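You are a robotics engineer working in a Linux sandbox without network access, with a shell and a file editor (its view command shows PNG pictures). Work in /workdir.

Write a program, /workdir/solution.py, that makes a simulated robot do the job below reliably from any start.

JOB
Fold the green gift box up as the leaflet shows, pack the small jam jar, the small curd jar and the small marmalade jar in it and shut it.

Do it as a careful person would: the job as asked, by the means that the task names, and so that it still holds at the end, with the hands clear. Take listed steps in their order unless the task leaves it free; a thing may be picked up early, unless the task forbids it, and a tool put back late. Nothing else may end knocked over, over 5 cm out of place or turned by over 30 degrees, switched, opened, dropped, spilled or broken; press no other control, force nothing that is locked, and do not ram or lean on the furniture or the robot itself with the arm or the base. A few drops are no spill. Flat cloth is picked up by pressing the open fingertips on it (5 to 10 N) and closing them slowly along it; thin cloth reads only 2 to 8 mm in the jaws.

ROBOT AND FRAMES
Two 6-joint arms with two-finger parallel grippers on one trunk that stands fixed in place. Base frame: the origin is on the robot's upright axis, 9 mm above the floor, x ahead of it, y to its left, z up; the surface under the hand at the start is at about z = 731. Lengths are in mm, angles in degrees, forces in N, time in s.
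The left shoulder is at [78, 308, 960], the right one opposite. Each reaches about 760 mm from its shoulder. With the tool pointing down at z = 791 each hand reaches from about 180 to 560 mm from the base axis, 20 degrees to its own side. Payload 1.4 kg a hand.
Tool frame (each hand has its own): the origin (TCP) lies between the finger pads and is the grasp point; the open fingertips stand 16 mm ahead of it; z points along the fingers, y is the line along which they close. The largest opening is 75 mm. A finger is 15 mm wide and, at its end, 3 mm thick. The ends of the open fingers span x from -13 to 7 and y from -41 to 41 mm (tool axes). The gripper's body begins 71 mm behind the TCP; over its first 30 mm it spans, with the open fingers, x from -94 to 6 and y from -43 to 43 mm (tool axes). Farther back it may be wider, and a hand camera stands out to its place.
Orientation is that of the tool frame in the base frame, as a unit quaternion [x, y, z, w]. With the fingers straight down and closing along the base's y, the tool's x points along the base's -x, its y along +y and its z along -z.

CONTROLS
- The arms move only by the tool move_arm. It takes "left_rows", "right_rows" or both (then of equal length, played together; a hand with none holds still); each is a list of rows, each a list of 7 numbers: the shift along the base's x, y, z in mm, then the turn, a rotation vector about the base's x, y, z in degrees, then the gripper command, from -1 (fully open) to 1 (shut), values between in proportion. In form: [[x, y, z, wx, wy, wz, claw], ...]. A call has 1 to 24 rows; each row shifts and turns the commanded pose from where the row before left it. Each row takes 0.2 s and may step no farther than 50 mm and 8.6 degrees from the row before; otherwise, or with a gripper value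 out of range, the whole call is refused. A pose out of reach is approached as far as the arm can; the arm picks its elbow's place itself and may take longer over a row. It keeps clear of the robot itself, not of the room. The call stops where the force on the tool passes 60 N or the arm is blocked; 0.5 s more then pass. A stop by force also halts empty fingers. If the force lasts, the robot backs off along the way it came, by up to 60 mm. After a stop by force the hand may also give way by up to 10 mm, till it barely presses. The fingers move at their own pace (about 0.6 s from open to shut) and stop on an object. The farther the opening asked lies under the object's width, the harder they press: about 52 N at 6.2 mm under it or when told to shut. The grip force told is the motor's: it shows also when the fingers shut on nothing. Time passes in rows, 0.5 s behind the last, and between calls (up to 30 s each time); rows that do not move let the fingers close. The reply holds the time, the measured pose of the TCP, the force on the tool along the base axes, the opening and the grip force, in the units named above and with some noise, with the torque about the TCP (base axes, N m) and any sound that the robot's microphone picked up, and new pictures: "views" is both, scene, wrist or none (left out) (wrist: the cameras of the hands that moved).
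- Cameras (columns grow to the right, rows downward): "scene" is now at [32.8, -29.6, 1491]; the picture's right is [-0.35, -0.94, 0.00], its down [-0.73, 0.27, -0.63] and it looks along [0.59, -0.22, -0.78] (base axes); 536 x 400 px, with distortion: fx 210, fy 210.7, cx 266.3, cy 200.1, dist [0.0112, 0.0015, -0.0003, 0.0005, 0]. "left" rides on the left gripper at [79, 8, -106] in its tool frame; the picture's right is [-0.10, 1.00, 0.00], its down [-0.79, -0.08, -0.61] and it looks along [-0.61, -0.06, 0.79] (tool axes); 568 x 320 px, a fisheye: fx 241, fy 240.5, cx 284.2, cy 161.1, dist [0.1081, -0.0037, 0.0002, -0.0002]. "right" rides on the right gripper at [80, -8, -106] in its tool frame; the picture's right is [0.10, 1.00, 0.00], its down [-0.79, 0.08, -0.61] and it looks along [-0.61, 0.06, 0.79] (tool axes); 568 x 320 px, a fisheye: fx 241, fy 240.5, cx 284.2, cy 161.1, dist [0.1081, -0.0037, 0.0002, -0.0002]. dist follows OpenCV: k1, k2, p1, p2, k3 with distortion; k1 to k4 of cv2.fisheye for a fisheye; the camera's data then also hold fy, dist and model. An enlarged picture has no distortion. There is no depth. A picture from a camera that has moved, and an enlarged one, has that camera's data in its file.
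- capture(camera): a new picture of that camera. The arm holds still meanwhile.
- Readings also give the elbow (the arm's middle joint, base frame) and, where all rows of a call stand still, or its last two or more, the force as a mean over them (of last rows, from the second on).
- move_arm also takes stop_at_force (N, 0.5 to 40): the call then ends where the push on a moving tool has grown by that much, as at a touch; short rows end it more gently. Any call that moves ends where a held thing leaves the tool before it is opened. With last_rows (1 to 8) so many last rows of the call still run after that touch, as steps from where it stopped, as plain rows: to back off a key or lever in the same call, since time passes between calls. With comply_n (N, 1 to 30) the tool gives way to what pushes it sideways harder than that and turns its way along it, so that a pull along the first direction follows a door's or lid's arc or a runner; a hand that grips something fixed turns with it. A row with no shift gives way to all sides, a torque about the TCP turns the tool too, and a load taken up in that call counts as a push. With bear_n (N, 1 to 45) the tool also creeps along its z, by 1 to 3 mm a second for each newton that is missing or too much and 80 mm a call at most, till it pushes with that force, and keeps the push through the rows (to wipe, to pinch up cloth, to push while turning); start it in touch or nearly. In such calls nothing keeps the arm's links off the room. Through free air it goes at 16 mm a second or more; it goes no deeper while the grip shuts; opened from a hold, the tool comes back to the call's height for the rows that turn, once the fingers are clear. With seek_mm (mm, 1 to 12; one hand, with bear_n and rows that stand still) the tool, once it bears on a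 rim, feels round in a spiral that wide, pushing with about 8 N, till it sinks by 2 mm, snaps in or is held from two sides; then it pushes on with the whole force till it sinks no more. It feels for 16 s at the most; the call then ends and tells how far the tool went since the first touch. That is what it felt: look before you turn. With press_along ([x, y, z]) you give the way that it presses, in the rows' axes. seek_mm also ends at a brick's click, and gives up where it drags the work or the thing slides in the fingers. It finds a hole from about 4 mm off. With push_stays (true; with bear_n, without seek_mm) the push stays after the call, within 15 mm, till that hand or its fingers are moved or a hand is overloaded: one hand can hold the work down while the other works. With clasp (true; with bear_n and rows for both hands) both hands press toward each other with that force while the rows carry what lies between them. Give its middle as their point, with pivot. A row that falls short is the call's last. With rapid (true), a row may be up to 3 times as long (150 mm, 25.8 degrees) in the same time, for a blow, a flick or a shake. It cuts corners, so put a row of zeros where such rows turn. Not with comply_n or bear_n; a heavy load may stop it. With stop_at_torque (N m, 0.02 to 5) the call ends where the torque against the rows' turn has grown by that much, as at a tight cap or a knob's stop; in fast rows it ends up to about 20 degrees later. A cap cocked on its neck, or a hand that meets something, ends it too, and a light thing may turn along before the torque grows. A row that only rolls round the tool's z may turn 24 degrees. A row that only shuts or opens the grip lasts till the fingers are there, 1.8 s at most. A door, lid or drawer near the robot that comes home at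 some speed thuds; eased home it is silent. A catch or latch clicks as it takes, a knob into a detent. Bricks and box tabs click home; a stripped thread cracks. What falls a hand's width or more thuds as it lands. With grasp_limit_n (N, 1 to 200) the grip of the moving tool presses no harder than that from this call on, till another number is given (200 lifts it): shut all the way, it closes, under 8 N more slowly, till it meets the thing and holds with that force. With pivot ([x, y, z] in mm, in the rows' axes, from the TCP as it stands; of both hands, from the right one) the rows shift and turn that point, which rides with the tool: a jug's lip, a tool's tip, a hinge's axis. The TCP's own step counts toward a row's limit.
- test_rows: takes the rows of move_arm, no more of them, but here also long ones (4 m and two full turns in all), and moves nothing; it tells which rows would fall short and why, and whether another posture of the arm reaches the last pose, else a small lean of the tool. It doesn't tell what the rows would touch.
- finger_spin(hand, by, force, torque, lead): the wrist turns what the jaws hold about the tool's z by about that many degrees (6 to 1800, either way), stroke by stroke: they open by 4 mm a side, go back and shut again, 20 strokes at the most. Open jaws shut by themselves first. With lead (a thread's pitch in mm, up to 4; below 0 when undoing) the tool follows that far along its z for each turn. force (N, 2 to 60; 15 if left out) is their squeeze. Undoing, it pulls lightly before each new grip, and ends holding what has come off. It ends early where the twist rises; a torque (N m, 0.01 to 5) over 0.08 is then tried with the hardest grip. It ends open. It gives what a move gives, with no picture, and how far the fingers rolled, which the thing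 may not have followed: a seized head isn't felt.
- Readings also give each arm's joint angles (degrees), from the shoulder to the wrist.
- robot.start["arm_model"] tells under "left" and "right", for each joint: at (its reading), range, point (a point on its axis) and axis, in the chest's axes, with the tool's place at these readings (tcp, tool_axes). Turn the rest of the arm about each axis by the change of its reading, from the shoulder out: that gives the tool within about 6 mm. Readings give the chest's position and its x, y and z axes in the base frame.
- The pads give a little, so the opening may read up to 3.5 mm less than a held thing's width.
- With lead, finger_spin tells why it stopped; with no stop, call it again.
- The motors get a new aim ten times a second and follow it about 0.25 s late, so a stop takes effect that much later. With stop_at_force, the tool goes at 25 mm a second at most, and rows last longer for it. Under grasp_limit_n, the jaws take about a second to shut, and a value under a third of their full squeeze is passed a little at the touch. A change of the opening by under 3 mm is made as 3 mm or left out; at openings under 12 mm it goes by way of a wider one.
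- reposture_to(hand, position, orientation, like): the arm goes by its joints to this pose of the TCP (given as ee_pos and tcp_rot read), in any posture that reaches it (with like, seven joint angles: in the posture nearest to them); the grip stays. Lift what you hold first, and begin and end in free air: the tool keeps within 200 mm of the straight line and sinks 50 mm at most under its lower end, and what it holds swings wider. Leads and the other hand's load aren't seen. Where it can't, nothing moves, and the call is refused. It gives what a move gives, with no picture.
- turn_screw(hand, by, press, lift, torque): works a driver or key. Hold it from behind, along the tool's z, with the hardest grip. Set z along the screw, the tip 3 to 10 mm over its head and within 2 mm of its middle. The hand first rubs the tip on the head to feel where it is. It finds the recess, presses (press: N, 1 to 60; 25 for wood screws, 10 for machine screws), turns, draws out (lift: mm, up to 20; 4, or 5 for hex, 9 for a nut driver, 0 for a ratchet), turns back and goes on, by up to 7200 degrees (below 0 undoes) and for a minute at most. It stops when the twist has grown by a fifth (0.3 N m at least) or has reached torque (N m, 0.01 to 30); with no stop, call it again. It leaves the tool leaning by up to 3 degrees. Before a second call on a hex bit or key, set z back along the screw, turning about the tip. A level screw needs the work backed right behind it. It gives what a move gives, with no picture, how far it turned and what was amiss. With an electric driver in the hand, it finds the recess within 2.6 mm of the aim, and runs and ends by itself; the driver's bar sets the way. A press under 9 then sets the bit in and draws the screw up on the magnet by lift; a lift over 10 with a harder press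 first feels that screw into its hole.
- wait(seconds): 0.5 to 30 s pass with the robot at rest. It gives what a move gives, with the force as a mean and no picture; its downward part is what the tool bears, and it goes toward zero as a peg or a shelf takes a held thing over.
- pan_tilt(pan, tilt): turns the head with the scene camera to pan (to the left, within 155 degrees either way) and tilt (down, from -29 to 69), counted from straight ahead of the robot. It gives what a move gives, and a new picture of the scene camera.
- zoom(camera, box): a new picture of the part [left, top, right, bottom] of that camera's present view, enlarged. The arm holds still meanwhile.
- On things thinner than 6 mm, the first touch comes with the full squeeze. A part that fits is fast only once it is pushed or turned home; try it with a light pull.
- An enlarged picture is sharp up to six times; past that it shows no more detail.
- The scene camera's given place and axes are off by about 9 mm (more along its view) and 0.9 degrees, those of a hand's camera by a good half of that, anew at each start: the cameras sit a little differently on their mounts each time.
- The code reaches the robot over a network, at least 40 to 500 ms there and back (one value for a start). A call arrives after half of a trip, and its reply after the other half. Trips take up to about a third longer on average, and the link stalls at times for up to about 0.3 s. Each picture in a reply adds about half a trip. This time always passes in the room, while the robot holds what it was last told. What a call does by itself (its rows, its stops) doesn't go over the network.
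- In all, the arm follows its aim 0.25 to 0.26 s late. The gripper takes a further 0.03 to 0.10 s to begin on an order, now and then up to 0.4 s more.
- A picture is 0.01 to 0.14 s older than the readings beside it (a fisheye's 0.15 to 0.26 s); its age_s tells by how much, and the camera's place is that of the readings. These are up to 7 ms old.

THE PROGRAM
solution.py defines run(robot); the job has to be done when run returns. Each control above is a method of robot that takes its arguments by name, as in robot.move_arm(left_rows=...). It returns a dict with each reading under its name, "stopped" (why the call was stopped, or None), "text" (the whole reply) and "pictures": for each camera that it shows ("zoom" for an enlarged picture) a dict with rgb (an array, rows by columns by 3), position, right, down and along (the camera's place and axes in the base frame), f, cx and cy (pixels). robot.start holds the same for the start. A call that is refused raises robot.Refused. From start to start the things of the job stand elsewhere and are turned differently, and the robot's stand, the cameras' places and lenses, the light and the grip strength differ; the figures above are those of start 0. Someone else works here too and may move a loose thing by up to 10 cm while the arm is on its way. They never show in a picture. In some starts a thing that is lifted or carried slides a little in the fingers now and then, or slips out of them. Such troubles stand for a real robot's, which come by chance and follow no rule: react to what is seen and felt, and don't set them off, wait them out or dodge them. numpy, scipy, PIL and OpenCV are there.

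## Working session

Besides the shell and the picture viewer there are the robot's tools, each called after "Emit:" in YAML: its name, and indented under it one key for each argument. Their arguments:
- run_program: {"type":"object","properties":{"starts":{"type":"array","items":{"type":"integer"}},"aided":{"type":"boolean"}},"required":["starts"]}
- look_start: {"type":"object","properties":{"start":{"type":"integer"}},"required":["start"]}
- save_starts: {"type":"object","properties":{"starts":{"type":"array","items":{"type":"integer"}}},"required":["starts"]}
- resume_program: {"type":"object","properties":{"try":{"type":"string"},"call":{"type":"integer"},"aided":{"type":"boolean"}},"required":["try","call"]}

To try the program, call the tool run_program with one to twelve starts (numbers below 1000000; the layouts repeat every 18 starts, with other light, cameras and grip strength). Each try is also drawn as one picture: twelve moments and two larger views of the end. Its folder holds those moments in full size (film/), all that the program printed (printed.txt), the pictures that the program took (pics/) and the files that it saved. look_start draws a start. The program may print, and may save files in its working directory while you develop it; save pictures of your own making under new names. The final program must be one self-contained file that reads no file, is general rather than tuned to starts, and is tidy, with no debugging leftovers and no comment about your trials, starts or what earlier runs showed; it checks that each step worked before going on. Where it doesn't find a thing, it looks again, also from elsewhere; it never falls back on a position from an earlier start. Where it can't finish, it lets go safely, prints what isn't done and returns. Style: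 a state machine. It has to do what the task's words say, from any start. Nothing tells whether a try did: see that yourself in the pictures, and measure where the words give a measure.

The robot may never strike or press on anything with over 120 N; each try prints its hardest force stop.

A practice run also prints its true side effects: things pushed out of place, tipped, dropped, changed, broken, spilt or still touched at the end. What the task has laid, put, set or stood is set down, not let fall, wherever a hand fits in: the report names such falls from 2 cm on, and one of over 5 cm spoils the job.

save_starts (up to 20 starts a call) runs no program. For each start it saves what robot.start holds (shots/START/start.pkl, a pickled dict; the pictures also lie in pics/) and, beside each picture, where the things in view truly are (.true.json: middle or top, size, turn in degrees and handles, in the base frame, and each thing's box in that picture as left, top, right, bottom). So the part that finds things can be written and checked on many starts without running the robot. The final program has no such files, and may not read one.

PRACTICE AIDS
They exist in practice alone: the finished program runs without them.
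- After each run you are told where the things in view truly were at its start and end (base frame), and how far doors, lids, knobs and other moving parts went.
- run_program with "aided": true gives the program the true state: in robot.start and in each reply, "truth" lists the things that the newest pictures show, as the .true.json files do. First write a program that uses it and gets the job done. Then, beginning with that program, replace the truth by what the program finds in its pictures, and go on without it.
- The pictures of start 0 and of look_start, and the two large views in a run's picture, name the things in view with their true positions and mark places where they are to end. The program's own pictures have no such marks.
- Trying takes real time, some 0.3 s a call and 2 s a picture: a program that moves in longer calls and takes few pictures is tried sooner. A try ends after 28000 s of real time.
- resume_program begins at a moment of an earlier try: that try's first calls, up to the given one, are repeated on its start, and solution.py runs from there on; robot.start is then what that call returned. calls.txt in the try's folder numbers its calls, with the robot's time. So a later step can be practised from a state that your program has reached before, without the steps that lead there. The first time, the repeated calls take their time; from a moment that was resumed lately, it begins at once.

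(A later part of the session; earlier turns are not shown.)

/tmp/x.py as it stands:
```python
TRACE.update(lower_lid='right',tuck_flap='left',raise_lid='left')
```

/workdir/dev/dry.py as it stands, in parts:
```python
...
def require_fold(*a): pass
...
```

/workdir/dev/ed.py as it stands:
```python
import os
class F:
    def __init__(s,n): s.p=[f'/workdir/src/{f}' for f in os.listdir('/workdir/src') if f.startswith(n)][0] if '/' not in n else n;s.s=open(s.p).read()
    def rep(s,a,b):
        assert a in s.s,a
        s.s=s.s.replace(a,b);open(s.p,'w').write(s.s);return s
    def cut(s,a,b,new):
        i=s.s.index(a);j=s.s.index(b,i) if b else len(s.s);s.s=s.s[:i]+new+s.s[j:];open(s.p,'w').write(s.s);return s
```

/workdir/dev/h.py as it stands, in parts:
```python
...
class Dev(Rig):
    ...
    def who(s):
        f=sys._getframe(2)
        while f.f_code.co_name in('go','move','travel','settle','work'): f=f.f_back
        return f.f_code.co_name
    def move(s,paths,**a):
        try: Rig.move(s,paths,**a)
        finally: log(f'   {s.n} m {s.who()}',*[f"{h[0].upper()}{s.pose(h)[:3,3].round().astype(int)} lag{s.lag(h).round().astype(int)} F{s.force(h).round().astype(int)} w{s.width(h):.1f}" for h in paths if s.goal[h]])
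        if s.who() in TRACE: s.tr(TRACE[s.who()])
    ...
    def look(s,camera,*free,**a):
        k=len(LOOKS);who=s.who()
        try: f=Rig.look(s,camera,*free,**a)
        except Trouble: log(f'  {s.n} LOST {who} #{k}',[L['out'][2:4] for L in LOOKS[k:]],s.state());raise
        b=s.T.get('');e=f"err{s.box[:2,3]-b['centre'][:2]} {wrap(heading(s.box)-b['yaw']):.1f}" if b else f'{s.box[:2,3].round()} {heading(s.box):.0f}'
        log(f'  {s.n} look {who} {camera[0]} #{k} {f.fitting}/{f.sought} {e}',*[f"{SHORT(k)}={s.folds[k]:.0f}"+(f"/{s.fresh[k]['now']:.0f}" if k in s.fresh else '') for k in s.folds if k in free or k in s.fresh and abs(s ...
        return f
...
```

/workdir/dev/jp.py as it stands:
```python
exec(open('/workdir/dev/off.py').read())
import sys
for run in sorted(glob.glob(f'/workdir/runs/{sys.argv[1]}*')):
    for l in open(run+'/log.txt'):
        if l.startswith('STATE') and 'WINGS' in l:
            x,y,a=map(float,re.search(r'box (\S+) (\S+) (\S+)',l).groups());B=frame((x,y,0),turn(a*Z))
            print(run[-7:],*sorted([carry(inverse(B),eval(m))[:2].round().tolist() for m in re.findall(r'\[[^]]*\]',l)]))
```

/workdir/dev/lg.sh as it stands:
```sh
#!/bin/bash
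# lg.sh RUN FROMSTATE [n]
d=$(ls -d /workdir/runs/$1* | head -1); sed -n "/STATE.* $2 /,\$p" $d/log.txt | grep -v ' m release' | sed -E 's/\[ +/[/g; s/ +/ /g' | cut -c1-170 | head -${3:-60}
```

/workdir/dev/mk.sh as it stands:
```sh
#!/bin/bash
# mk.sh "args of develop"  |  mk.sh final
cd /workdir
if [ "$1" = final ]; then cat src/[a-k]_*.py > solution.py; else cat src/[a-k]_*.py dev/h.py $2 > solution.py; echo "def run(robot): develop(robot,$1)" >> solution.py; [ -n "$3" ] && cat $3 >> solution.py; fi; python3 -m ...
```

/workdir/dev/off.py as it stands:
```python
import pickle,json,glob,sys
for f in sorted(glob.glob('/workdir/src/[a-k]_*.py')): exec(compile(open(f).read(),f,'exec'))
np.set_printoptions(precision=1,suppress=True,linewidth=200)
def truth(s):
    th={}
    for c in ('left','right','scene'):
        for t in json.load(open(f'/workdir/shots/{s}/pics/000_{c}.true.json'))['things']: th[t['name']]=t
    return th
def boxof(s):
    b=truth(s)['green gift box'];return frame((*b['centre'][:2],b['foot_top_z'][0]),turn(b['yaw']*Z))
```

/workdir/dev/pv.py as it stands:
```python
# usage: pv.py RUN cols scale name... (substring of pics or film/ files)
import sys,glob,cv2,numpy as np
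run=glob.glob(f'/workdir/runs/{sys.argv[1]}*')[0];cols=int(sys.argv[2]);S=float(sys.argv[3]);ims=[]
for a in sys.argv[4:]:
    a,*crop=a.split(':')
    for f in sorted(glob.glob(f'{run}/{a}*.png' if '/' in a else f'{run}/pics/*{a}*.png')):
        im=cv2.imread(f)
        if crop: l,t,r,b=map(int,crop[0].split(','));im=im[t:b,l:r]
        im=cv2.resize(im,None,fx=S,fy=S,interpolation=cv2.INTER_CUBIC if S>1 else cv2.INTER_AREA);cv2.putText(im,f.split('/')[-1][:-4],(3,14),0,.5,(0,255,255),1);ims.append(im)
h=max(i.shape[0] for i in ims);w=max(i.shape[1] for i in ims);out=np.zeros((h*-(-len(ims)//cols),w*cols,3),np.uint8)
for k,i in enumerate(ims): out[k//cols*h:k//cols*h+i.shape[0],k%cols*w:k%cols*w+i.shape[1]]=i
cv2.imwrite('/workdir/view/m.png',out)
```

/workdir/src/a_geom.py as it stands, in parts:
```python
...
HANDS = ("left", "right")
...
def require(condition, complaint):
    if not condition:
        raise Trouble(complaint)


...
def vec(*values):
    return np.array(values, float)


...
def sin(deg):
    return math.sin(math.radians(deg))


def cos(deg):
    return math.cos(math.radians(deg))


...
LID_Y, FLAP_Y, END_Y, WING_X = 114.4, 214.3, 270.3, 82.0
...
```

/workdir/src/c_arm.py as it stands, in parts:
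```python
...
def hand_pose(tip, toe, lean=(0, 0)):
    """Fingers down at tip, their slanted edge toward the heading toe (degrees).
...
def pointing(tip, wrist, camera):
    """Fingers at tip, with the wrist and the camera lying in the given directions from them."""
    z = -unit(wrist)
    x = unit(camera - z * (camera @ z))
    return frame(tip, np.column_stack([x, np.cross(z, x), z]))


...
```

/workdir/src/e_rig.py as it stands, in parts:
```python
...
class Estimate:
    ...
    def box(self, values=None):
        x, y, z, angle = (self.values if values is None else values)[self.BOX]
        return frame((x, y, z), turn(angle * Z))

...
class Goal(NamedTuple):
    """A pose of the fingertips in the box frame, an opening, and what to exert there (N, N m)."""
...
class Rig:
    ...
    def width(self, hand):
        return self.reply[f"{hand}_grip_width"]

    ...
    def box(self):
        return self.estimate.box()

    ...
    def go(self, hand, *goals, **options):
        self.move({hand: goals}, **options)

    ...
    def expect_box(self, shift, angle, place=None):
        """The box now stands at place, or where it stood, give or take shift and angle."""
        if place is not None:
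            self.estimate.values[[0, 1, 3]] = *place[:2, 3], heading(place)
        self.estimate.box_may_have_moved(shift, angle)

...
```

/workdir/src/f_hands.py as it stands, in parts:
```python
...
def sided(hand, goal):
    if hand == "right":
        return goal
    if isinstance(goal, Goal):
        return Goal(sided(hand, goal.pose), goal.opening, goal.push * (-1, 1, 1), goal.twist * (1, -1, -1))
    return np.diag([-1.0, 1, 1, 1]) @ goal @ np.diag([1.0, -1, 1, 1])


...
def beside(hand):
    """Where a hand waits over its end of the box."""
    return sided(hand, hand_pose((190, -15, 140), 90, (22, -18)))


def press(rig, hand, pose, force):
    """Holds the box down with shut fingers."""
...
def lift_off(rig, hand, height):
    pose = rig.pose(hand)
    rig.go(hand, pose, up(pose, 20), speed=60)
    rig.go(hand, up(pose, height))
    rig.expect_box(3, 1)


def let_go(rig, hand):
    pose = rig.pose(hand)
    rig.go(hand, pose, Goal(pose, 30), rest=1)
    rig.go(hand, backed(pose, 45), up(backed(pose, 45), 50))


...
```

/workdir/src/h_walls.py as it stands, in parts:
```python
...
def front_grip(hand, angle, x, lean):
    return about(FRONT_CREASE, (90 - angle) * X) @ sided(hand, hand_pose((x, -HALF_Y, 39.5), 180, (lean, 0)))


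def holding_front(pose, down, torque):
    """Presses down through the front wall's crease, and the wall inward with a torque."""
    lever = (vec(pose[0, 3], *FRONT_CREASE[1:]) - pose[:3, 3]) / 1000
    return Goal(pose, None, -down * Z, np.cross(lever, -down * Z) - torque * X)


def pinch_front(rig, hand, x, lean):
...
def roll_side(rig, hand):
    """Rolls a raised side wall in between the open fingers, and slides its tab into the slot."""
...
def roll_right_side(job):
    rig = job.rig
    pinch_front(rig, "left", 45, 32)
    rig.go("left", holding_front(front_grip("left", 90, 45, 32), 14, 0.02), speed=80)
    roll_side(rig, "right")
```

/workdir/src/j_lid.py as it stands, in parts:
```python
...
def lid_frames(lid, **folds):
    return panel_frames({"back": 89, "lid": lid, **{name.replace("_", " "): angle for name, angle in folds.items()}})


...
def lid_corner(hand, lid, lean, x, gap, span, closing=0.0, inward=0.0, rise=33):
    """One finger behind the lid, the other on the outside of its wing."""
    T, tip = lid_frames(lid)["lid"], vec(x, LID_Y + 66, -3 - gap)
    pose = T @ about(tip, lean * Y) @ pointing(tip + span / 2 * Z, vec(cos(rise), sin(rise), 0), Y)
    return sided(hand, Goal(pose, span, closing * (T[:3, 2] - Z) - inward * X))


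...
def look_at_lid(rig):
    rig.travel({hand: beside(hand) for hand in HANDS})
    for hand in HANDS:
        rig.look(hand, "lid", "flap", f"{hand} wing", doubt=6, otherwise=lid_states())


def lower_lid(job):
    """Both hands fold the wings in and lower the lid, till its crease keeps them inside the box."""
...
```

Emit:
resume_program:
  try: "098_start2"
  call: 425
  aided: true

```text
start 2: the program ran to its end; ended at 1120 s after 74 calls; force stops 0; side effects: none; picture: runs/099_start2/film.png
truly, at the start (base frame, mm): green gift box middle [446.0, -197.0, 733.0], turned -129.0 degrees; small jam jar middle [556.0, 102.0, 752.0], turned -146.0 degrees; green gift box inside top [449.0, -200.0, 735.0], turned -129.0 degrees; small curd jar middle [480.0, 118.0, 752.0], turned 80.0 degrees; small marmalade jar middle [563.0, -426.0, 752.0], turned -140.0 degrees; green gift box right wall top middle [346.0, -321.0, 733.0], turned to -0.0 degrees (shut 90.0, open 0.0); green gift box right outer wall middle [368.0, -294.0, 733.0], turned to -0.0 degrees (shut 90.0, open 0.0); green gift box right inner wall middle [324.0, -348.0, 733.0], turned to -0.0 degrees (shut 90.0, open 0.0); green gift box right front ear middle [312.0, -233.0, 733.0], turned to -0.0 degrees (shut 90.0, open 0.0); green gift box right back ear middle [439.0, -336.0, 733.0], turned to 0.0 degrees (shut 90.0, open 0.0); green gift box front wall middle [382.0, -145.0, 733.0], turned to 0.0 degrees (shut 90.0, open 0.0); green gift box back wall middle [511.0, -249.0, 733.0], turned to -0.0 degrees (shut 90.0, open 0.0); green gift box right lid wing middle [508.0, -382.0, 733.0], turned to 0.0 degrees (shut 90.0, open 0.0); green gift box lid middle [574.0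, -301.0, 733.0], turned to -0.0 degrees (shut 90.0, open 0.0); green gift box left front ear middle [454.0, -58.0, 733.0], turned to -0.0 degrees (shut 90.0, open 0.0); green gift box left outer wall middle [525.0, -100.0, 733.0], turned to -0.0 degrees (shut 90.0, open 0.0)
truly, at the end (base frame, mm): green gift box middle [401.0, 4.0, 733.0], turned -85.0 degrees; green gift box left wall top middle [393.0, 94.0, 796.0], turned to 93.2 degrees (shut 90.0, open 0.0); green gift box left front ear middle [364.0, 91.0, 764.0], turned to 89.4 degrees (shut 90.0, open 0.0); green gift box right wall top middle [409.0, -86.0, 796.0], turned to 93.8 degrees (shut 90.0, open 0.0); green gift box left outer wall middle [393.0, 97.0, 765.0], turned to 89.6 degrees (shut 90.0, open 0.0); green gift box right front ear middle [380.0, -88.0, 764.0], turned to 89.4 degrees (shut 90.0, open 0.0); green gift box left inner wall middle [394.0, 90.0, 765.0], turned to 86.1 degrees (shut 90.0, open 0.0); green gift box left lid wing middle [395.0, 86.0, 771.0], turned to 89.0 degrees (shut 90.0, open 0.0); green gift box right outer wall middle [409.0, -89.0, 765.0], turned to 89.6 degrees (shut 90.0, open 0.0)
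truly, parts that move: green gift box right wall top turns from 90 (shut) to 0 (open) degrees: -0 at the start, -0 to 98.9 on the way, 93.8 at the end; green gift box right outer wall turns from 90 (shut) to 0 (open) degrees: -0 at the start, -0 to 90.3 on the way, 89.6 at the end; green gift box right inner wall turns from 90 (shut) to 0 (open) degrees: -0 at the start, -0 to 111.3 on the way, 85.5 at the end; green gift box right front ear turns from 90 (shut) to 0 (open) degrees: -0 at the start, -76.2 to 172 on the way, 89.4 at the end; green gift box right back ear turns from 90 (shut) to 0 (open) degrees: 0 at the start, -75.6 to 172 on the way, 89.5 at the end; green gift box front wall turns from 90 (shut) to 0 (open) degrees: 0 at the start, 0 to 160.8 on the way, 89.3 at the end; green gift box back wall turns from 90 (shut) to 0 (open) degrees: -0 at the start, -0 to 160.9 on the way, 91.1 at the end; green gift box right lid wing turns from 90 (shut) to 0 (open) degrees: 0 at the start, 0 to 103.8 on the way, 89 at the end
Trying to lower the lid with its wings inside: the lid panel stands at 33 degrees.
```

```bash
cd /workdir && cat > dev/ll.sh <<'E'
#!/bin/bash
/workdir/dev/lg.sh $1 ${2:-LID} 400 | sed -E 's/ (rt|lt|ro|lo|ri|li|rfe|lfe|rbe|lbe|front|back)=[-0-9]+//g' | head -${3:-80}
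E
chmod +x dev/ll.sh; sed -i 's/cut -c1-170 | head/cut -c1-200 | head/' dev/lg.sh; dev/ll.sh 099
```

```text
STATE 425 LID box 402 4 -85 rw=54 lw=54
 426 m look_at_lid L[-190 -17 140] lag[0 2 0] F[0 0 0] w0.0 R[186 -15 140] lag[4 0 0] F[1 0 1] w35.9
 427 look look_at_lid l #0 263/279 err[4. 0.9] -0.8 lid=-11 flap=67 lw=54/54
 428 look look_at_lid r #6 189/214 err[4.1 1. ] -0.9 lid=-12 flap=66 rw=52/54
 429 m lower_lid L[-165 56 148] lag[0 0 -2] F[0 0 0] w46.0 R[162 56 148] lag[2 0 -1] F[1 -1 1] w45.0
 > 430 box 402 4 -85 rw=54 lw=54
 431 look lower_lid l #12 168/191 err[4. 1.] -0.8 lid=-11 lw=54/54
 432 look lower_lid r #13 155/178 err[3.8 1.1] -0.8 lid=-10 rw=53/54
 434 m lower_lid L[-81 -9 76] lag[-1 -6 -5] F[0 -1 -3] w62.1 R[73 -19 83] lag[9 4 -11] F[1 1 -5] w61.4
 > 435 box 400 4 -86 lw=88 rw=88
 436 m lower_lid L[-163 17 122] lag[0 1 0] F[0 0 0] w65.0 R[161 17 122] lag[2 1 0] F[1 0 1] w64.5
 > 437 box 400 4 -86 rw=87 lw=87
 438 m look_at_lid L[-189 -14 141] lag[-1 -1 -1] F[0 1 -1] w65.0 R[188 -16 141] lag[2 1 -1] F[0 0 0] w64.5
 439 look look_at_lid l #14 250/260 err[3.2 -1.1] -0.1 lid=34 flap=66 lw=88/87
 440 look look_at_lid r #20 187/204 err[3.5 0.7] -0.0 lid=33 flap=66 rw=86/87
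!! Trying to lower the lid with its wings inside: the lid panel stands at 33 degrees.
STATE 448 LID box 400 4 -86 rw=87 lw=87 flap=66
 449 m find_box_again L[-445 -124 241] lag[0 1 -1] F[0 0 0] w74.9 R[432 -185 240] lag[1 1 0] F[0 0 0] w74.9
 451 look find_box_again s #26 203/231 err[4.5 0.1] 0.1
 452 m look_at_lid L[-190 -17 138] lag[0 2 2] F[1 0 -1] w74.9 R[187 -15 139] lag[3 0 1] F[0 0 0] w74.9
 453 look look_at_lid l #27 258/268 err[3.7 -0.9] 0.1 lid=34/34 flap=66/66 lw=87/87
 454 look look_at_lid r #33 144/182 err[3.4 0.4] 0.0 lid=32/34 flap=65/66 rw=86/87
 455 m lower_lid L[-164 8 130] lag[0 1 0] F[0 1 1] w46.0 R[164 8 130] lag[0 1 0] F[0 0 0] w45.8
 > 456 box 400 4 -86 rw=87 lw=87 flap=66 lid=34
 457 look lower_lid l #39 153/167 err[3.6 0.8] 0.0 lid=33/34 lw=87/87
 458 look lower_lid r #40 141/150 err[3.8 0.7] 0.1 lid=33/34 rw=85/87
 459 m lower_lid L[-83 -12 69] lag[1 -2 2] F[-1 -1 -1] w61.6 R[82 -15 70] lag[-1 0 2] F[1 0 -2] w62.1
 > 460 box 400 4 -86 lw=89 rw=89 lid=68 flap=66
 461 m lower_lid L[-163 19 123] lag[0 -1 -1] F[0 0 0] w64.7 R[165 18 122] lag[-1 -1 0] F[0 0 0] w65.0
 > 462 box 400 4 -86 rw=88 lw=88 lid=40 flap=66
 463 m look_at_lid L[-191 -14 141] lag[1 -1 -1] F[0 0 0] w64.7 R[191 -15 141] lag[-1 0 -1] F[0 1 -1] w65.0
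 464 look look_at_lid l #41 243/248 err[3.6 -1. ] -0.1 lid=39/40 flap=67/66 lw=89/88
 465 look look_at_lid r #47 174/191 err[3.5 0.2] -0.1 lid=39/40 flap=66/66 rw=87/88
STATE 465 TUCK box 400 4 -86 rw=88 lw=88 flap=66 lid=40
 466 m press L[-90 -10 81] lag[0 0 -1] F[1 0 -2] w0.0
 467 look press l #53 208/242 err[3.3 -0.2] -0.0
 468 m press L[-93 -13 65] lag[3 3 1] F[2 0 -4] w0.0
 469 m press L[-96 -12 63] lag[6 2 3] F[2 0 -18] w0.0
 470 m take_aim R[59 3 163] lag[1 1 -1] F[0 0 -1] w62.1
 471 look take_aim r #54 151/177 err[2.8 -1.1] 0.0 lid=39/40 flap=66/66
 472 m tuck_flap R[41 -10 126] lag[-1 0 0] F[-1 0 -1] w62.1
 > 473 box 400 4 -86 lw=88 rw=88 flap=66 lid=40
 474 m tuck_flap R[41 -11 122] lag[-1 1 0] F[0 1 -1] w59.0
 > 475 box 400 4 -86 lw=88 rw=88 flap=71 lid=42
 476 m tuck_flap R[43 -10 113] lag[-3 2 2] F[0 2 -2] w53.3
 > 477 box 400 4 -86 lw=88 rw=88 flap=90 lid=47
 478 m tuck_flap R[44 -9 107] lag[-4 6 3] F[0 4 -2] w41.9
 > 479 box 400 4 -85 lw=88 rw=88 flap=112 lid=52
 480 m tuck_flap R[45 -19 79] lag[-5 1 4] F[1 2 0] w42.4
 > 481 box 400 4 -85 lw=88 rw=88 flap=117 lid=67
 482 m tuck_flap R[42 -27 80] lag[-2 -5 0] F[0 -2 -4] w53.3
 > 483 box 400 4 -85 lw=89 rw=89 flap=104 lid=69
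 484 m tuck_flap R[42 -31 66] lag[-2 -4 0] F[-1 -1 -5] w56.2
 > 485 box 400 4 -85 lw=89 rw=89 lid=85 flap=94
 486 m tuck_flap R[45 -35 58] lag[-5 0 7] F[0 -1 -12] w56.2
 > 487 box 400 4 -85 lw=89 rw=89 lid=92 flap=88
 488 m tuck_flap R[45 -34 60] lag[0 -1 -2] F[0 1 -3] w64.7
 > 489 box 401 4 -85 lw=89 rw=89 lid=92 flap=88
 490 m lift_off R[45 -34 80] lag[0 0 1] F[1 -1 2] w64.7
 491 m lift_off R[46 -35 140] lag[-1 0 0] F[1 0 2] w64.7
 492 m lift_off L[-94 -10 85] lag[-2 -2 -3] F[0 0 0] w0.0
 493 m lift_off L[-94 -12 143] lag[-1 1 0] F[-1 0 1] w0.0
 494 m look_at_lid L[-189 -14 140] lag[-1 -1 0] F[0 0 1] w0.0 R[191 -15 138] lag[-1 0 2] F[0 0 1] w64.7
 495 look look_at_lid l #55 203/211 err[4.2 -0.1] -0.3 lid=88/92 flap=90 lw=88/89
 496 look look_at_lid r #61 180/187 err[4.7 0.4] -0.4 lid=88/92 flap=90 rw=87/89
STATE 496 CHECK box 401 4 -85 lw=89 rw=89 lid=92
 497 m find_box_again L[-446 -120 242] lag[-1 -1 -2] F[0 0 0] w0.0 R[432 -190 241] lag[-1 -1 -1] F[0 0 1] w64.7
 499 look find_box_again s #67 293/311 err[3.9 -0.2] -0.3 lid=90
END 499 None box 401 4 -85 lw=89 cpu 213
```

```bash
cd /workdir && grep -h ^END runs/098*/log.txt | grep -o "cpu.*" | tr '\n' ' '; python3 - <<'E'
import sys;sys.path.insert(0,'dev')
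from ed import F
f=F('j_')
f.rep('for lid in (0, 22, 45, 60, 90)]','for lid in (10, 35, 58, 90)]')
f.rep('''    if rig.folds["lid"] < 35:
''','''    if min(rig.folds[f"{hand} wing"] for hand in HANDS) < 76 or rig.folds["lid"] < 28:
''')
f.rep('require_fold(rig, "lid", 35, 100)','require_fold(rig, "lid", 28, 100)')
f.rep('for hand in HANDS}, lid=50)','for hand in HANDS}, lid=40)')
f.rep('require_fold(rig, "lid", 30, 56)','require_fold(rig, "lid", 25, 56)')
f.rep('((lid, flap, 30), (lid, 80, 32, 0, 1), (lid, 100, 36, 0.5, 3), (lid, 124, 38, 2, 5))','((lid, flap, 30), (lid, 80, 32, 0, 1), (max(lid, 38), 100, 36, 0.5, 3), (max(lid, 40), 126, 38, 2, 5))')
E
echo "TRACE.update(lower_lid='right',raise_lid='left')" > /tmp/x.py; dev/mk.sh "resume=('098_start8',335),most=1" /tmp/x.py
```

```text
cpu 5 cpu 134 cpu 148 cpu 141 cpu 8 cpu 156 cpu 105 cpu 146 
```

Emit:
resume_program:
  try: "098_start8"
  call: 335
  aided: true

```text
start 8: the program ran to its end; ended at 1040 s after 128 calls; force stops 0; side effects: none; picture: runs/100_start8/film.png
truly, at the start (base frame, mm): green gift box middle [406.0, -49.0, 736.0], turned -120.0 degrees; small jam jar middle [627.0, 232.0, 754.0], turned -98.0 degrees; green gift box inside top [409.0, -51.0, 737.0], turned -120.0 degrees; small curd jar middle [550.0, 155.0, 754.0], turned 148.0 degrees; small marmalade jar middle [455.0, -306.0, 754.0], turned -94.0 degrees; green gift box right wall top middle [327.0, -187.0, 736.0], turned to -0.0 degrees (shut 90.0, open 0.0); green gift box right inner wall middle [310.0, -217.0, 736.0], turned to -0.0 degrees (shut 90.0, open 0.0); green gift box right outer wall middle [344.0, -157.0, 736.0], turned to -0.0 degrees (shut 90.0, open 0.0); green gift box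 right back ear middle [421.0, -187.0, 736.0], turned to 0.0 degrees (shut 90.0, open 0.0); green gift box right front ear middle [279.0, -106.0, 736.0], turned to -0.0 degrees (shut 90.0, open 0.0); green gift box right lid wing middle [497.0, -221.0, 736.0], turned to 0.0 degrees (shut 90.0, open 0.0); green gift box back wall middle [478.0, -90.0, 736.0], turned to -0.0 degrees (shut 90.0, open 0.0); green gift box front wall middle [334.0, -8.0, 736.0], turned to 0.0 degrees (shut 90.0, open 0.0); green gift box lid middle [549.0, -130.0, 736.0], turned to -0.0 degrees (shut 90.0, open 0.0); green gift box tuck flap middle [616.0, -169.0, 736.0], turned to -0.0 degrees (shut 90.0, open 0.0); green gift box left back ear middle [533.0, 9.0, 736.0], turned to 0.0 degrees (shut 90.0, open 0.0)
truly, at the end (base frame, mm): green gift box middle [297.0, 11.0, 736.0], turned -83.0 degrees; small jam jar middle [322.0, 13.0, 757.0], turned 177.0 degrees; green gift box inside top [301.0, 11.0, 737.0], turned -83.0 degrees; small curd jar middle [296.0, 64.0, 757.0], turned 82.0 degrees; small marmalade jar middle [309.0, -40.0, 757.0], turned 1.0 degrees; green gift box left lid wing middle [320.0, 110.0, 849.0], turned to 53.5 degrees (shut 90.0, open 0.0); green gift box right lid wing middle [342.0, -80.0, 849.0], turned to 54.4 degrees (shut 90.0, open 0.0); green gift box tuck flap middle [329.0, 14.0, 913.0], turned to 61.9 degrees (shut 90.0, open 0.0); green gift box left wall top middle [286.0, 100.0, 798.0], turned to 93.8 degrees (shut 90.0, open 0.0); green gift box right wall top middle [308.0, -79.0, 799.0], turned to 92.4 degrees (shut 90.0, open 0.0); green gift box lid middle [350.0, 17.0, 849.0], turned to -4.3 degrees (shut 90.0, open 0.0); green gift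 box left outer wall middle [286.0, 103.0, 767.0], turned to 89.6 degrees (shut 90.0, open 0.0); green gift box left inner wall middle [287.0, 96.0, 768.0], turned to 85.5 degrees (shut 90.0, open 0.0); green gift box right outer wall middle [308.0, -82.0, 767.0], turned to 89.6 degrees (shut 90.0, open 0.0); green gift box right back ear middle [336.0, -76.0, 765.0], turned to 89.5 degrees (shut 90.0, open 0.0); green gift box right inner wall middle [307.0, -75.0, 768.0], turned to 86.9 degrees (shut 90.0, open 0.0)
truly, parts that move: green gift box right wall top turns from 90 (shut) to 0 (open) degrees: -0 at the start, -0 to 98.9 on the way, 92.4 at the end; green gift box right inner wall turns from 90 (shut) to 0 (open) degrees: -0 at the start, -0 to 109.9 on the way, 86.9 at the end; green gift box right outer wall turns from 90 (shut) to 0 (open) degrees: -0 at the start, -0 to 90.4 on the way, 89.6 at the end; green gift box right back ear turns from 90 (shut) to 0 (open) degrees: 0 at the start, -57.8 to 165.4 on the way, 89.5 at the end; green gift box right front ear turns from 90 (shut) to 0 (open) degrees: -0 at the start, -57.1 to 172 on the way, 89.4 at the end; green gift box right lid wing turns from 90 (shut) to 0 (open) degrees: 0 at the start, -0.1 to 104 on the way, 54.4 at the end; green gift box back wall turns from 90 (shut) to 0 (open) degrees: -0 at the start, -0 to 155.8 on the way, 91.1 at the end; green gift box front wall turns from 90 (shut) to 0 (open) degrees: 0 at the start, 0 to 155.6 on the way, 89.5 at the end
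Trying to lower the lid with its wings inside: the box doesn't look as it should.
```

```bash
cd /workdir && dev/ll.sh 100 PACK 120 | grep -E 'jars_on|set_down|STATE'| cut -c1-120; dev/ll.sh 100 LID;python3 dev/jp.py 100; python3 dev/pv.py 100 3 0.9 $(ls runs/100_start8/pics/*right.png | tail -4 | head -3| xargs -n1 basename | sed 's/.png//')
```

```text
STATE 335 PACK box 381 4 -88 lid=-34 jam[654, 289, 754] cur[570, 368, 754] mar[592, -345, 754]
 336 m jars_on_table L[-453 -106 235] lag[7 4 5] F[4 0 7] w30.1 R[436 -176 234] lag[-4 9 6] F[-4 1 8] w0.0
 350 m set_down R[350 110 12] lag[2 8 6] F[0 1 -2] w42.1
 351 m set_down R[350 115 76] lag[1 2 2] F[0 0 2] w53.1
 352 m jars_on_table L[-447 -104 239] lag[1 1 1] F[1 0 2] w30.1 R[432 -170 239] lag[0 3 1] F[0 0 1] w53.1
 364 m set_down L[-246 155 13] lag[0 8 5] F[0 1 -3] w42.0
 365 m set_down L[-244 163 76] lag[-2 1 2] F[0 -1 2] w52.9
 366 m jars_on_table L[-444 -104 238] lag[-2 2 2] F[0 0 1] w52.9 R[431 -170 239] lag[0 3 1] F[0 0 1] w53.1
 381 m set_down L[-7 5 17] lag[4 4 4] F[0 0 -2] w42.0
 382 m set_down L[-3 8 112] lag[0 1 0] F[0 0 1] w52.9
 384 m jars_on_table L[-441 -116 240] lag[1 2 0] F[0 0 2] w52.9 R[439 -147 239] lag[0 2 1] F[0 0 1] w53.1
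 398 m set_down R[55 -8 20] lag[-2 5 1] F[0 0 -3] w42.1
 399 m set_down R[52 -5 111] lag[0 2 0] F[0 0 2] w53.2
 401 m jars_on_table L[-439 -115 240] lag[0 1 0] F[0 0 1] w52.9 R[441 -143 241] lag[0 0 -1] F[0 0 1] w53.2
 416 m set_down L[-56 -9 16] lag[5 6 5] F[0 0 -1] w42.1
 417 m set_down L[-52 -4 110] lag[0 1 1] F[0 0 2] w52.9
STATE 418 WINGS box 382 4 -89 lid=-33 flap=16 jam[390, 5, 757] cur[373, 55, 757] mar[375, -43, 757]
STATE 428 FLAP box 382 5 -89 rw=54 lw=54 flap=16
STATE 442 LID box 385 3 -88 rw=54 lw=53
STATE 442 LID box 385 3 -88 rw=54 lw=53
 443 m look_at_lid L[-190 -16 140] lag[0 1 0] F[0 0 0] w0.0 R[192 -15 140] lag[-2 0 0] F[0 0 0] w36.1
 444 look look_at_lid l #10 231/256 err[-3.9 1.1] -0.0 lid=-4 flap=62 lw=54/53
 445 look look_at_lid r #15 215/242 err[-3.8 1.3] -0.1 lid=-3 flap=62 rw=54/54
 446 m lower_lid L[-165 48 146] lag[1 -2 0] F[0 0 0] w46.0 R[165 48 148] lag[-1 -2 -2] F[-1 1 0] w45.1
 > 447 box 385 3 -88 lw=53 rw=54
 448 look lower_lid l #20 166/185 err[-3.9 1.4] -0.1 lid=-4 lw=53/53
 449 look lower_lid r #21 153/175 err[-4. 1.5] -0.1 lid=-5 rw=53/54
 450 m lower_lid L[-88 -23 62] lag[7 8 9] F[-1 0 0] w61.9 R[87 -20 64] lag[-6 5 8] F[0 0 0] w62.2
 > 451 box 297 11 -83 rw=54 lw=54 lid=-4
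 452 m lower_lid L[-164 18 121] lag[1 0 0] F[0 0 0] w65.0 R[163 18 122] lag[0 -1 -1] F[0 0 0] w65.2
 > 453 box 297 11 -83 lw=54 rw=54 lid=-4
 454 m look_at_lid L[-191 -15 140] lag[1 0 0] F[0 0 0] w65.0 R[190 -13 141] lag[0 -2 -1] F[0 1 -1] w65.2
 455 LOST look_at_lid #22 [(40, 233), (16, 241), (38, 226), (41, 230), (12, 178), (39, 227)] box 297 11 -83 lw=54 rw=54
!! Trying to lower the lid with its wings inside: the box doesn't look as it should.
END 463 State.LID box 297 11 -83 lw=54 rw=54 flap=62 lid=-4 cpu 82
_start8 [-51.0, -8.0] [-1.0, 8.0] [47.0, -8.0]
```

View /workdir/view/m.png

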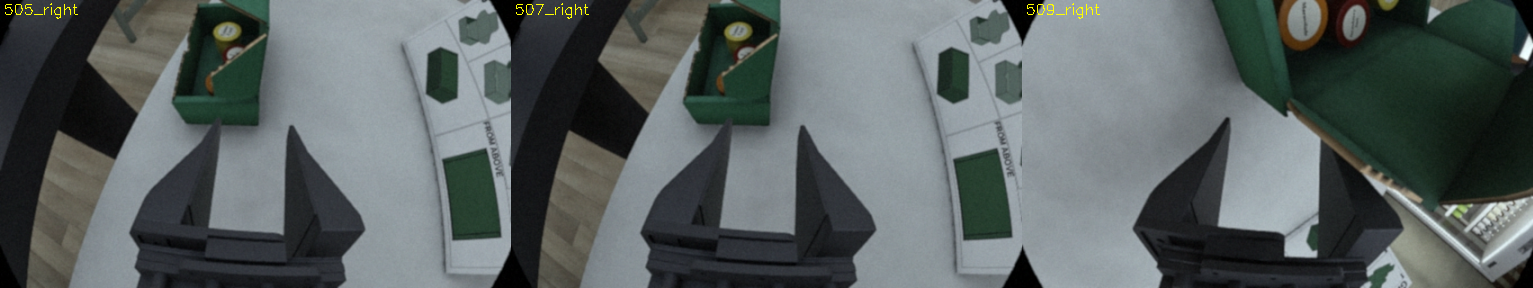

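```bash
cd /workdir && python3 - <<'E'
import sys;sys.path.insert(0,'dev')
from ed import F
f=F('j_')
f.cut('def lid_corner(','def astride_flap','''def lid_corner(hand, lid, x, gap, span, inward=0.0, down=0.0):
    """One finger behind the lid, the other on the outside of its wing."""
    tip = vec(x, LID_Y + 62, max(span, 7) / 2 - gap)
    pose = lid_frames(lid)["lid"] @ pointing(tip, vec(cos(33), sin(33), 0), Y)
    return sided(hand, Goal(pose, span, -inward * X - down * Z))


''')
f.cut('def lower_lid(','    require_fold(rig, "lid", 28','''def lower_lid(job):
    """Both hands pinch the wings flat against the lid, and lower it till its crease keeps them inside the box."""
    rig = job.rig

    def work(*steps, **options):
        rig.move({hand: [lid_corner(hand, *step) for step in steps] for hand in HANDS}, **options)

    look_at_lid(rig)
    if min(rig.folds[f"{hand} wing"] for hand in HANDS) < 76 or rig.folds["lid"] < 28:
        work((rig.folds["lid"], 165, 11, 46))
        for hand in HANDS:
            rig.look(hand, "lid", f"{hand} wing", doubt=4)
        lid = rig.folds["lid"]
        work((lid, 125, 15, 46), (lid, 68, 10, 46, 2), (lid, 52, 5, 34, 1), (lid, 48, 2, 16), speed=80)
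        work((lid, 48, 0, 0), grasp_limit_n=25, rest=3)
        for hand in HANDS:
            require(3 < rig.width(hand) < 14, f"the {hand} hand has missed the wing")
        work(*[(angle, 48, 0, 0, 0, 3) for angle in np.linspace(lid, 64, 6)], speed=80, rest=2)
        work((50, 48, 0, 0, 0, 1), (38, 48, 0, 0), speed=80)
        work((38, 50, 6, 26), (38, 66, 10, 44), (38, 100, 12, 44), (30, 150, 12, 44), speed=80, grasp_limit_n=200)
        rig.folds.update({f"{hand} wing": 88 for hand in HANDS}, lid=36)
        rig.expect_box(10, 3)
        look_at_lid(rig)
''')
E
sed -i "s/'go','move','travel','settle','work'/'go','move','travel','settle','work'/" dev/h.py; echo "TRACE.update(lower_lid='scene',raise_lid='left')" > /tmp/x.py; dev/mk.sh "resume=('100_start8',442),most=1" /tmp/x.py
```

```text
(no output)
```

Emit:
resume_program:
  try: "100_start8"
  call: 442
  aided: true

```text
start 8: the program ran to its end; ended at 998 s after 19 calls; force stops 0; side effects: none; picture: runs/101_start8/film.png
truly, at the start (base frame, mm): green gift box middle [406.0, -49.0, 736.0], turned -120.0 degrees; small jam jar middle [627.0, 232.0, 754.0], turned -98.0 degrees; green gift box inside top [409.0, -51.0, 737.0], turned -120.0 degrees; small curd jar middle [550.0, 155.0, 754.0], turned 148.0 degrees; small marmalade jar middle [455.0, -306.0, 754.0], turned -94.0 degrees; green gift box right wall top middle [327.0, -187.0, 736.0], turned to -0.0 degrees (shut 90.0, open 0.0); green gift box right inner wall middle [310.0, -217.0, 736.0], turned to -0.0 degrees (shut 90.0, open 0.0); green gift box right outer wall middle [344.0, -157.0, 736.0], turned to -0.0 degrees (shut 90.0, open 0.0); green gift box right back ear middle [421.0, -187.0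, 736.0], turned to 0.0 degrees (shut 90.0, open 0.0); green gift box right front ear middle [279.0, -106.0, 736.0], turned to -0.0 degrees (shut 90.0, open 0.0); green gift box right lid wing middle [497.0, -221.0, 736.0], turned to 0.0 degrees (shut 90.0, open 0.0); green gift box back wall middle [478.0, -90.0, 736.0], turned to -0.0 degrees (shut 90.0, open 0.0); green gift box front wall middle [334.0, -8.0, 736.0], turned to 0.0 degrees (shut 90.0, open 0.0); green gift box lid middle [549.0, -130.0, 736.0], turned to -0.0 degrees (shut 90.0, open 0.0); green gift box tuck flap middle [616.0, -169.0, 736.0], turned to -0.0 degrees (shut 90.0, open 0.0); green gift box left back ear middle [533.0, 9.0, 736.0], turned to 0.0 degrees (shut 90.0, open 0.0)
truly, at the end (base frame, mm): green gift box middle [357.0, 18.0, 736.0], turned -83.0 degrees; small jam jar middle [383.0, 21.0, 757.0], turned 177.0 degrees; green gift box inside top [361.0, 19.0, 737.0], turned -83.0 degrees; small curd jar middle [357.0, 68.0, 757.0], turned 86.0 degrees; small marmalade jar middle [367.0, -31.0, 757.0], turned 4.0 degrees; green gift box tuck flap middle [392.0, 23.0, 913.0], turned to 63.0 degrees (shut 90.0, open 0.0); green gift box right lid wing middle [405.0, -72.0, 850.0], turned to 54.3 degrees (shut 90.0, open 0.0); green gift box left lid wing middle [381.0, 118.0, 850.0], turned to 53.9 degrees (shut 90.0, open 0.0); green gift box lid middle [411.0, 25.0, 848.0], turned to -6.0 degrees (shut 90.0, open 0.0); green gift box right wall top middle [368.0, -71.0, 799.0], turned to 92.4 degrees (shut 90.0, open 0.0); green gift box left wall top middle [345.0, 108.0, 798.0], turned to 93.8 degrees (shut 90.0, open 0.0); green gift box right outer wall middle [368.0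, -74.0, 767.0], turned to 89.6 degrees (shut 90.0, open 0.0); green gift box right inner wall middle [368.0, -67.0, 768.0], turned to 87.0 degrees (shut 90.0, open 0.0); green gift box back wall middle [407.0, 25.0, 767.0], turned to 91.0 degrees (shut 90.0, open 0.0); green gift box left inner wall middle [346.0, 104.0, 768.0], turned to 85.6 degrees (shut 90.0, open 0.0); green gift box left outer wall middle [345.0, 111.0, 767.0], turned to 89.6 degrees (shut 90.0, open 0.0)
truly, parts that move: green gift box right wall top turns from 90 (shut) to 0 (open) degrees: -0 at the start, -0 to 92.5 on the way, 92.4 at the end; green gift box right inner wall turns from 90 (shut) to 0 (open) degrees: -0 at the start, -0 to 87 on the way, 87 at the end; green gift box right outer wall turns from 90 (shut) to 0 (open) degrees: -0 at the start, -0 to 89.6 on the way, 89.6 at the end; green gift box right back ear turns from 90 (shut) to 0 (open) degrees: 0 at the start, 0 to 0 on the way, 0 at the end; green gift box right front ear turns from 90 (shut) to 0 (open) degrees: -0 at the start, -0 to 89.4 on the way, 89.4 at the end; green gift box right lid wing turns from 90 (shut) to 0 (open) degrees: 0 at the start, 0 to 104.1 on the way, 54.3 at the end; green gift box back wall turns from 90 (shut) to 0 (open) degrees: -0 at the start, -0 to 91 on the way, 91 at the end; green gift box front wall turns from 90 (shut) to 0 (open) degrees: 0 at the start, 0 to 89.5 on the way, 89.5 at the end
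Trying to lower the lid with its wings inside: the left hand has missed the wing.
```

```bash
cd /workdir && dev/ll.sh 101 LID
```

```text
STATE 442 LID box 385 3 -88 rw=54 lw=53
 443 m look_at_lid L[-191 -16 139] lag[1 1 1] F[0 0 0] w0.0 R[191 -14 140] lag[-1 -1 0] F[0 0 0] w36.1
 444 look look_at_lid l #0 271/292 err[-4.5 1.2] 0.8 lid=-6/-6 flap=64/63 lw=53/54
 445 look look_at_lid r #5 243/278 err[-4.3 1.2] 0.7 lid=-5/-6 flap=63/63 rw=54/54
 446 m lower_lid L[-166 50 128] lag[1 -2 -1] F[1 1 0] w46.0 R[166 50 128] lag[-1 -1 -1] F[-1 1 0] w45.1
 > 447 box 386 3 -89 lw=54 rw=54 lid=-6 flap=63
 448 look lower_lid l #10 152/161 err[-4.5 1.4] 0.7 lid=-5/-6 lw=53/54
 449 look lower_lid r #11 145/158 err[-4.8 1.4] 0.7 lid=-5/-6 rw=54/54
 450 m lower_lid L[-47 57 128] lag[-1 -2 -1] F[1 0 -1] w16.2 R[48 56 127] lag[0 -2 0] F[-1 0 0] w16.3
 > 451 box 357 18 -83 rw=54 lid=-6 flap=63 lw=54
 452 m lower_lid L[-48 59 127] lag[0 -1 -1] F[1 0 0] w0.9 R[49 59 126] lag[-1 -1 0] F[-1 0 0] w0.0
 > 453 box 357 18 -83 rw=54 lid=-6 flap=63 lw=54
!! Trying to lower the lid with its wings inside: the left hand has missed the wing.
END 461 State.LID box 357 18 -83 flap=63 rw=54 lw=54 lid=-6 cpu 36
```

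```bash
cd /workdir && python3 - <<'E'
import sys;sys.path.insert(0,'dev')
from ed import F
f=F('j_')
f.cut('        work((rig.folds["lid"], 165, 11, 46))','        work(*[(angle','''        hold_end(rig, "right")
        pinch_wing(rig, "left")
        rig.go("left", lid_corner("left", 0, 48, 0, 0, down=10), speed=80)
        rig.folds["lid"] = 0
        lift_off(rig, "right", 30)
        pinch_wing(rig, "right")
''')
f.rep('np.linspace(lid, 64, 6)','np.linspace(0, 64, 6)')
f.rep('def lower_lid(','''def pinch_wing(rig, hand):
    """Folds a wing right over and pinches it flat against the lid."""
    rig.go(hand, beside(hand), lid_corner(hand, rig.folds["lid"], 165, 11, 46))
    rig.look(hand, "lid", f"{hand} wing", doubt=4)
    lid = rig.folds["lid"]
    rig.go(hand, *[lid_corner(hand, lid, *step) for step in (
        (125, 12, 46), (68, 9, 46, 2), (52, 5, 34, 1), (48, 2, 16))], speed=80)
    rig.go(hand, lid_corner(hand, lid, 48, 0, 0), grasp_limit_n=25, rest=3)
    require(3 < rig.width(hand) < 14, f"the {hand} hand has missed the wing")
    rig.folds[f"{hand} wing"] = 170


def lower_lid(''')
f.rep('''    press(rig, other, sided(other, hand_pose((90, -10, 66), 70, (20, -8))), 16)
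''','''    hold_end(rig, other)
''')
f.rep('def look_at_lid(','''def hold_end(rig, hand):
    press(rig, hand, sided(hand, hand_pose((90, -15, 66), 70, (20, -8))), 16)


def look_at_lid(''')
E
echo "TRACE.update(lower_lid='scene',pinch_wing='scene',raise_lid='left')" > /tmp/x.py; dev/mk.sh "resume=('100_start8',442),most=1" /tmp/x.py
```

```text
(no output)
```

Emit:
resume_program:
  try: "100_start8"
  call: 442
  aided: true

```text
start 8: the program ran to its end; ended at 1002 s after 18 calls; force stops 0; side effects: none; picture: runs/102_start8/film.png
truly, at the start (base frame, mm): green gift box middle [406.0, -49.0, 736.0], turned -120.0 degrees; small jam jar middle [627.0, 232.0, 754.0], turned -98.0 degrees; green gift box inside top [409.0, -51.0, 737.0], turned -120.0 degrees; small curd jar middle [550.0, 155.0, 754.0], turned 148.0 degrees; small marmalade jar middle [455.0, -306.0, 754.0], turned -94.0 degrees; green gift box right wall top middle [327.0, -187.0, 736.0], turned to -0.0 degrees (shut 90.0, open 0.0); green gift box right inner wall middle [310.0, -217.0, 736.0], turned to -0.0 degrees (shut 90.0, open 0.0); green gift box right outer wall middle [344.0, -157.0, 736.0], turned to -0.0 degrees (shut 90.0, open 0.0); green gift box right back ear middle [421.0, -187.0, 736.0], turned to 0.0 degrees (shut 90.0, open 0.0); green gift box right front ear middle [279.0, -106.0, 736.0], turned to -0.0 degrees (shut 90.0, open 0.0); green gift box right lid wing middle [497.0, -221.0, 736.0], turned to 0.0 degrees (shut 90.0, open 0.0); green gift box back wall middle [478.0, -90.0, 736.0], turned to -0.0 degrees (shut 90.0, open 0.0); green gift box front wall middle [334.0, -8.0, 736.0], turned to 0.0 degrees (shut 90.0, open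 0.0); green gift box lid middle [549.0, -130.0, 736.0], turned to -0.0 degrees (shut 90.0, open 0.0); green gift box tuck flap middle [616.0, -169.0, 736.0], turned to -0.0 degrees (shut 90.0, open 0.0); green gift box left back ear middle [533.0, 9.0, 736.0], turned to 0.0 degrees (shut 90.0, open 0.0)
truly, at the end (base frame, mm): green gift box middle [395.0, 1.0, 736.0], turned -65.0 degrees; small jam jar middle [417.0, 10.0, 757.0], turned -166.0 degrees; green gift box inside top [399.0, 3.0, 737.0], turned -65.0 degrees; small curd jar middle [378.0, 47.0, 757.0], turned 105.0 degrees; small marmalade jar middle [415.0, -45.0, 757.0], turned 21.0 degrees; green gift box tuck flap middle [412.0, 9.0, 909.0], turned to 62.9 degrees (shut 90.0, open 0.0); green gift box right lid wing middle [465.0, -73.0, 847.0], turned to 48.4 degrees (shut 90.0, open 0.0); green gift box right wall top middle [434.0, -80.0, 799.0], turned to 92.4 degrees (shut 90.0, open 0.0); green gift box lid middle [439.0, 22.0, 849.0], turned to 4.7 degrees (shut 90.0, open 0.0); green gift box right inner wall middle [432.0, -77.0, 768.0], turned to 86.9 degrees (shut 90.0, open 0.0); green gift box right outer wall middle [435.0, -83.0, 767.0], turned to 89.6 degrees (shut 90.0, open 0.0); green gift box left lid wing middle [381.0, 100.0, 847.0], turned to 53.5 degrees (shut 90.0, open 0.0); green gift box front wall middle [348.0, -21.0, 767.0], turned to 89.2 degrees (shut 90.0, open 0.0); green gift box back wall middle [442.0, 23.0, 767.0], turned to 89.7 degrees (shut 90.0, open 0.0); green gift box left wall top middle [357.0, 83.0, 798.0], turned to 93.8 degrees (shut 90.0, open 0.0); green gift box left inner wall middle [358.0, 79.0, 768.0], turned to 85.5 degrees (shut 90.0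, open 0.0)
truly, parts that move: green gift box right wall top turns from 90 (shut) to 0 (open) degrees: -0 at the start, -0 to 92.4 on the way, 92.4 at the end; green gift box right inner wall turns from 90 (shut) to 0 (open) degrees: -0 at the start, -0 to 86.9 on the way, 86.9 at the end; green gift box right outer wall turns from 90 (shut) to 0 (open) degrees: -0 at the start, -0 to 89.6 on the way, 89.6 at the end; green gift box right back ear turns from 90 (shut) to 0 (open) degrees: 0 at the start, 0 to 0 on the way, 0 at the end; green gift box right front ear turns from 90 (shut) to 0 (open) degrees: -0 at the start, -0 to 89.4 on the way, 89.4 at the end; green gift box right lid wing turns from 90 (shut) to 0 (open) degrees: 0 at the start, 0 to 54 on the way, 48.4 at the end; green gift box back wall turns from 90 (shut) to 0 (open) degrees: -0 at the start, -0 to 90.1 on the way, 89.7 at the end; green gift box front wall turns from 90 (shut) to 0 (open) degrees: 0 at the start, 0 to 89.5 on the way, 89.2 at the end
Trying to lower the lid with its wings inside: the left hand can't reach its place.
```

```bash
cd /workdir && dev/ll.sh 102 LID | grep -v 'm press\|lift_off'
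```

```text
STATE 442 LID box 385 3 -88 rw=54 lw=53
 443 m look_at_lid L[-190 -16 140] lag[0 1 0] F[0 0 0] w0.0 R[191 -14 140] lag[-1 -1 0] F[0 0 0] w36.1
 444 look look_at_lid l #0 276/296 err[-4.6 1.3] 0.8 lid=-6/-6 flap=63/63 lw=53/54
 445 look look_at_lid r #5 242/279 err[-4.4 1.3] 0.7 lid=-5/-6 flap=64/63 rw=55/54
 447 look press r #10 275/296 err[-4.5 2.2] 0.1 rw=55/34
 450 m pinch_wing L[-166 48 128] lag[1 -3 -1] F[1 1 0] w46.0
 > 451 box 398 3 -67 rw=42 lw=54 lid=18 flap=63
 452 look pinch_wing l #12 123/190 err[-3.9 10.2] 0.7 lid=-2/18 lw=53/54 rw=55/42
 452 m pinch_wing L[-148 94 128] lag[23 -48 -1] F[1 1 0] w46.0
!! Trying to lower the lid with its wings inside: the left hand can't reach its place.
END 460 State.LID box 395 1 -65 flap=63 rw=48 lid=5 lw=54 cpu 39
```

```bash
cd /workdir && python3 - <<'E'
import sys;sys.path.insert(0,'dev')
from ed import F
f=F('j_')
f.rep('''        hold_end(rig, "right")
''','''        hold_front(rig, "right")
''')
f.rep('''        lift_off(rig, "right", 30)
''','''        let_go(rig, "right")
''')
f.rep('grasp_limit_n=25','grasp_limit_n=35')
f.cut('def hold_end(','def look_at_lid','')
f.rep('''    hold_end(rig, other)
''','''    press(rig, other, sided(other, hand_pose((90, -10, 66), 70, (20, -8))), 16)
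''')
f=F('h_')
f.cut('def roll_right_side(',None,'''def roll_right_side(job):
    hold_front(job.rig, "left")
    roll_side(job.rig, "right")
''')
f.rep('def turn_box(','''def hold_front(rig, hand):
    pinch_front(rig, hand, 45, 32)
    rig.go(hand, holding_front(front_grip(hand, 90, 45, 32), 14, 0.02), speed=80)


def turn_box(''')
E
dev/mk.sh "resume=('100_start8',442),most=1" /tmp/x.py
```

```text
(no output)
```

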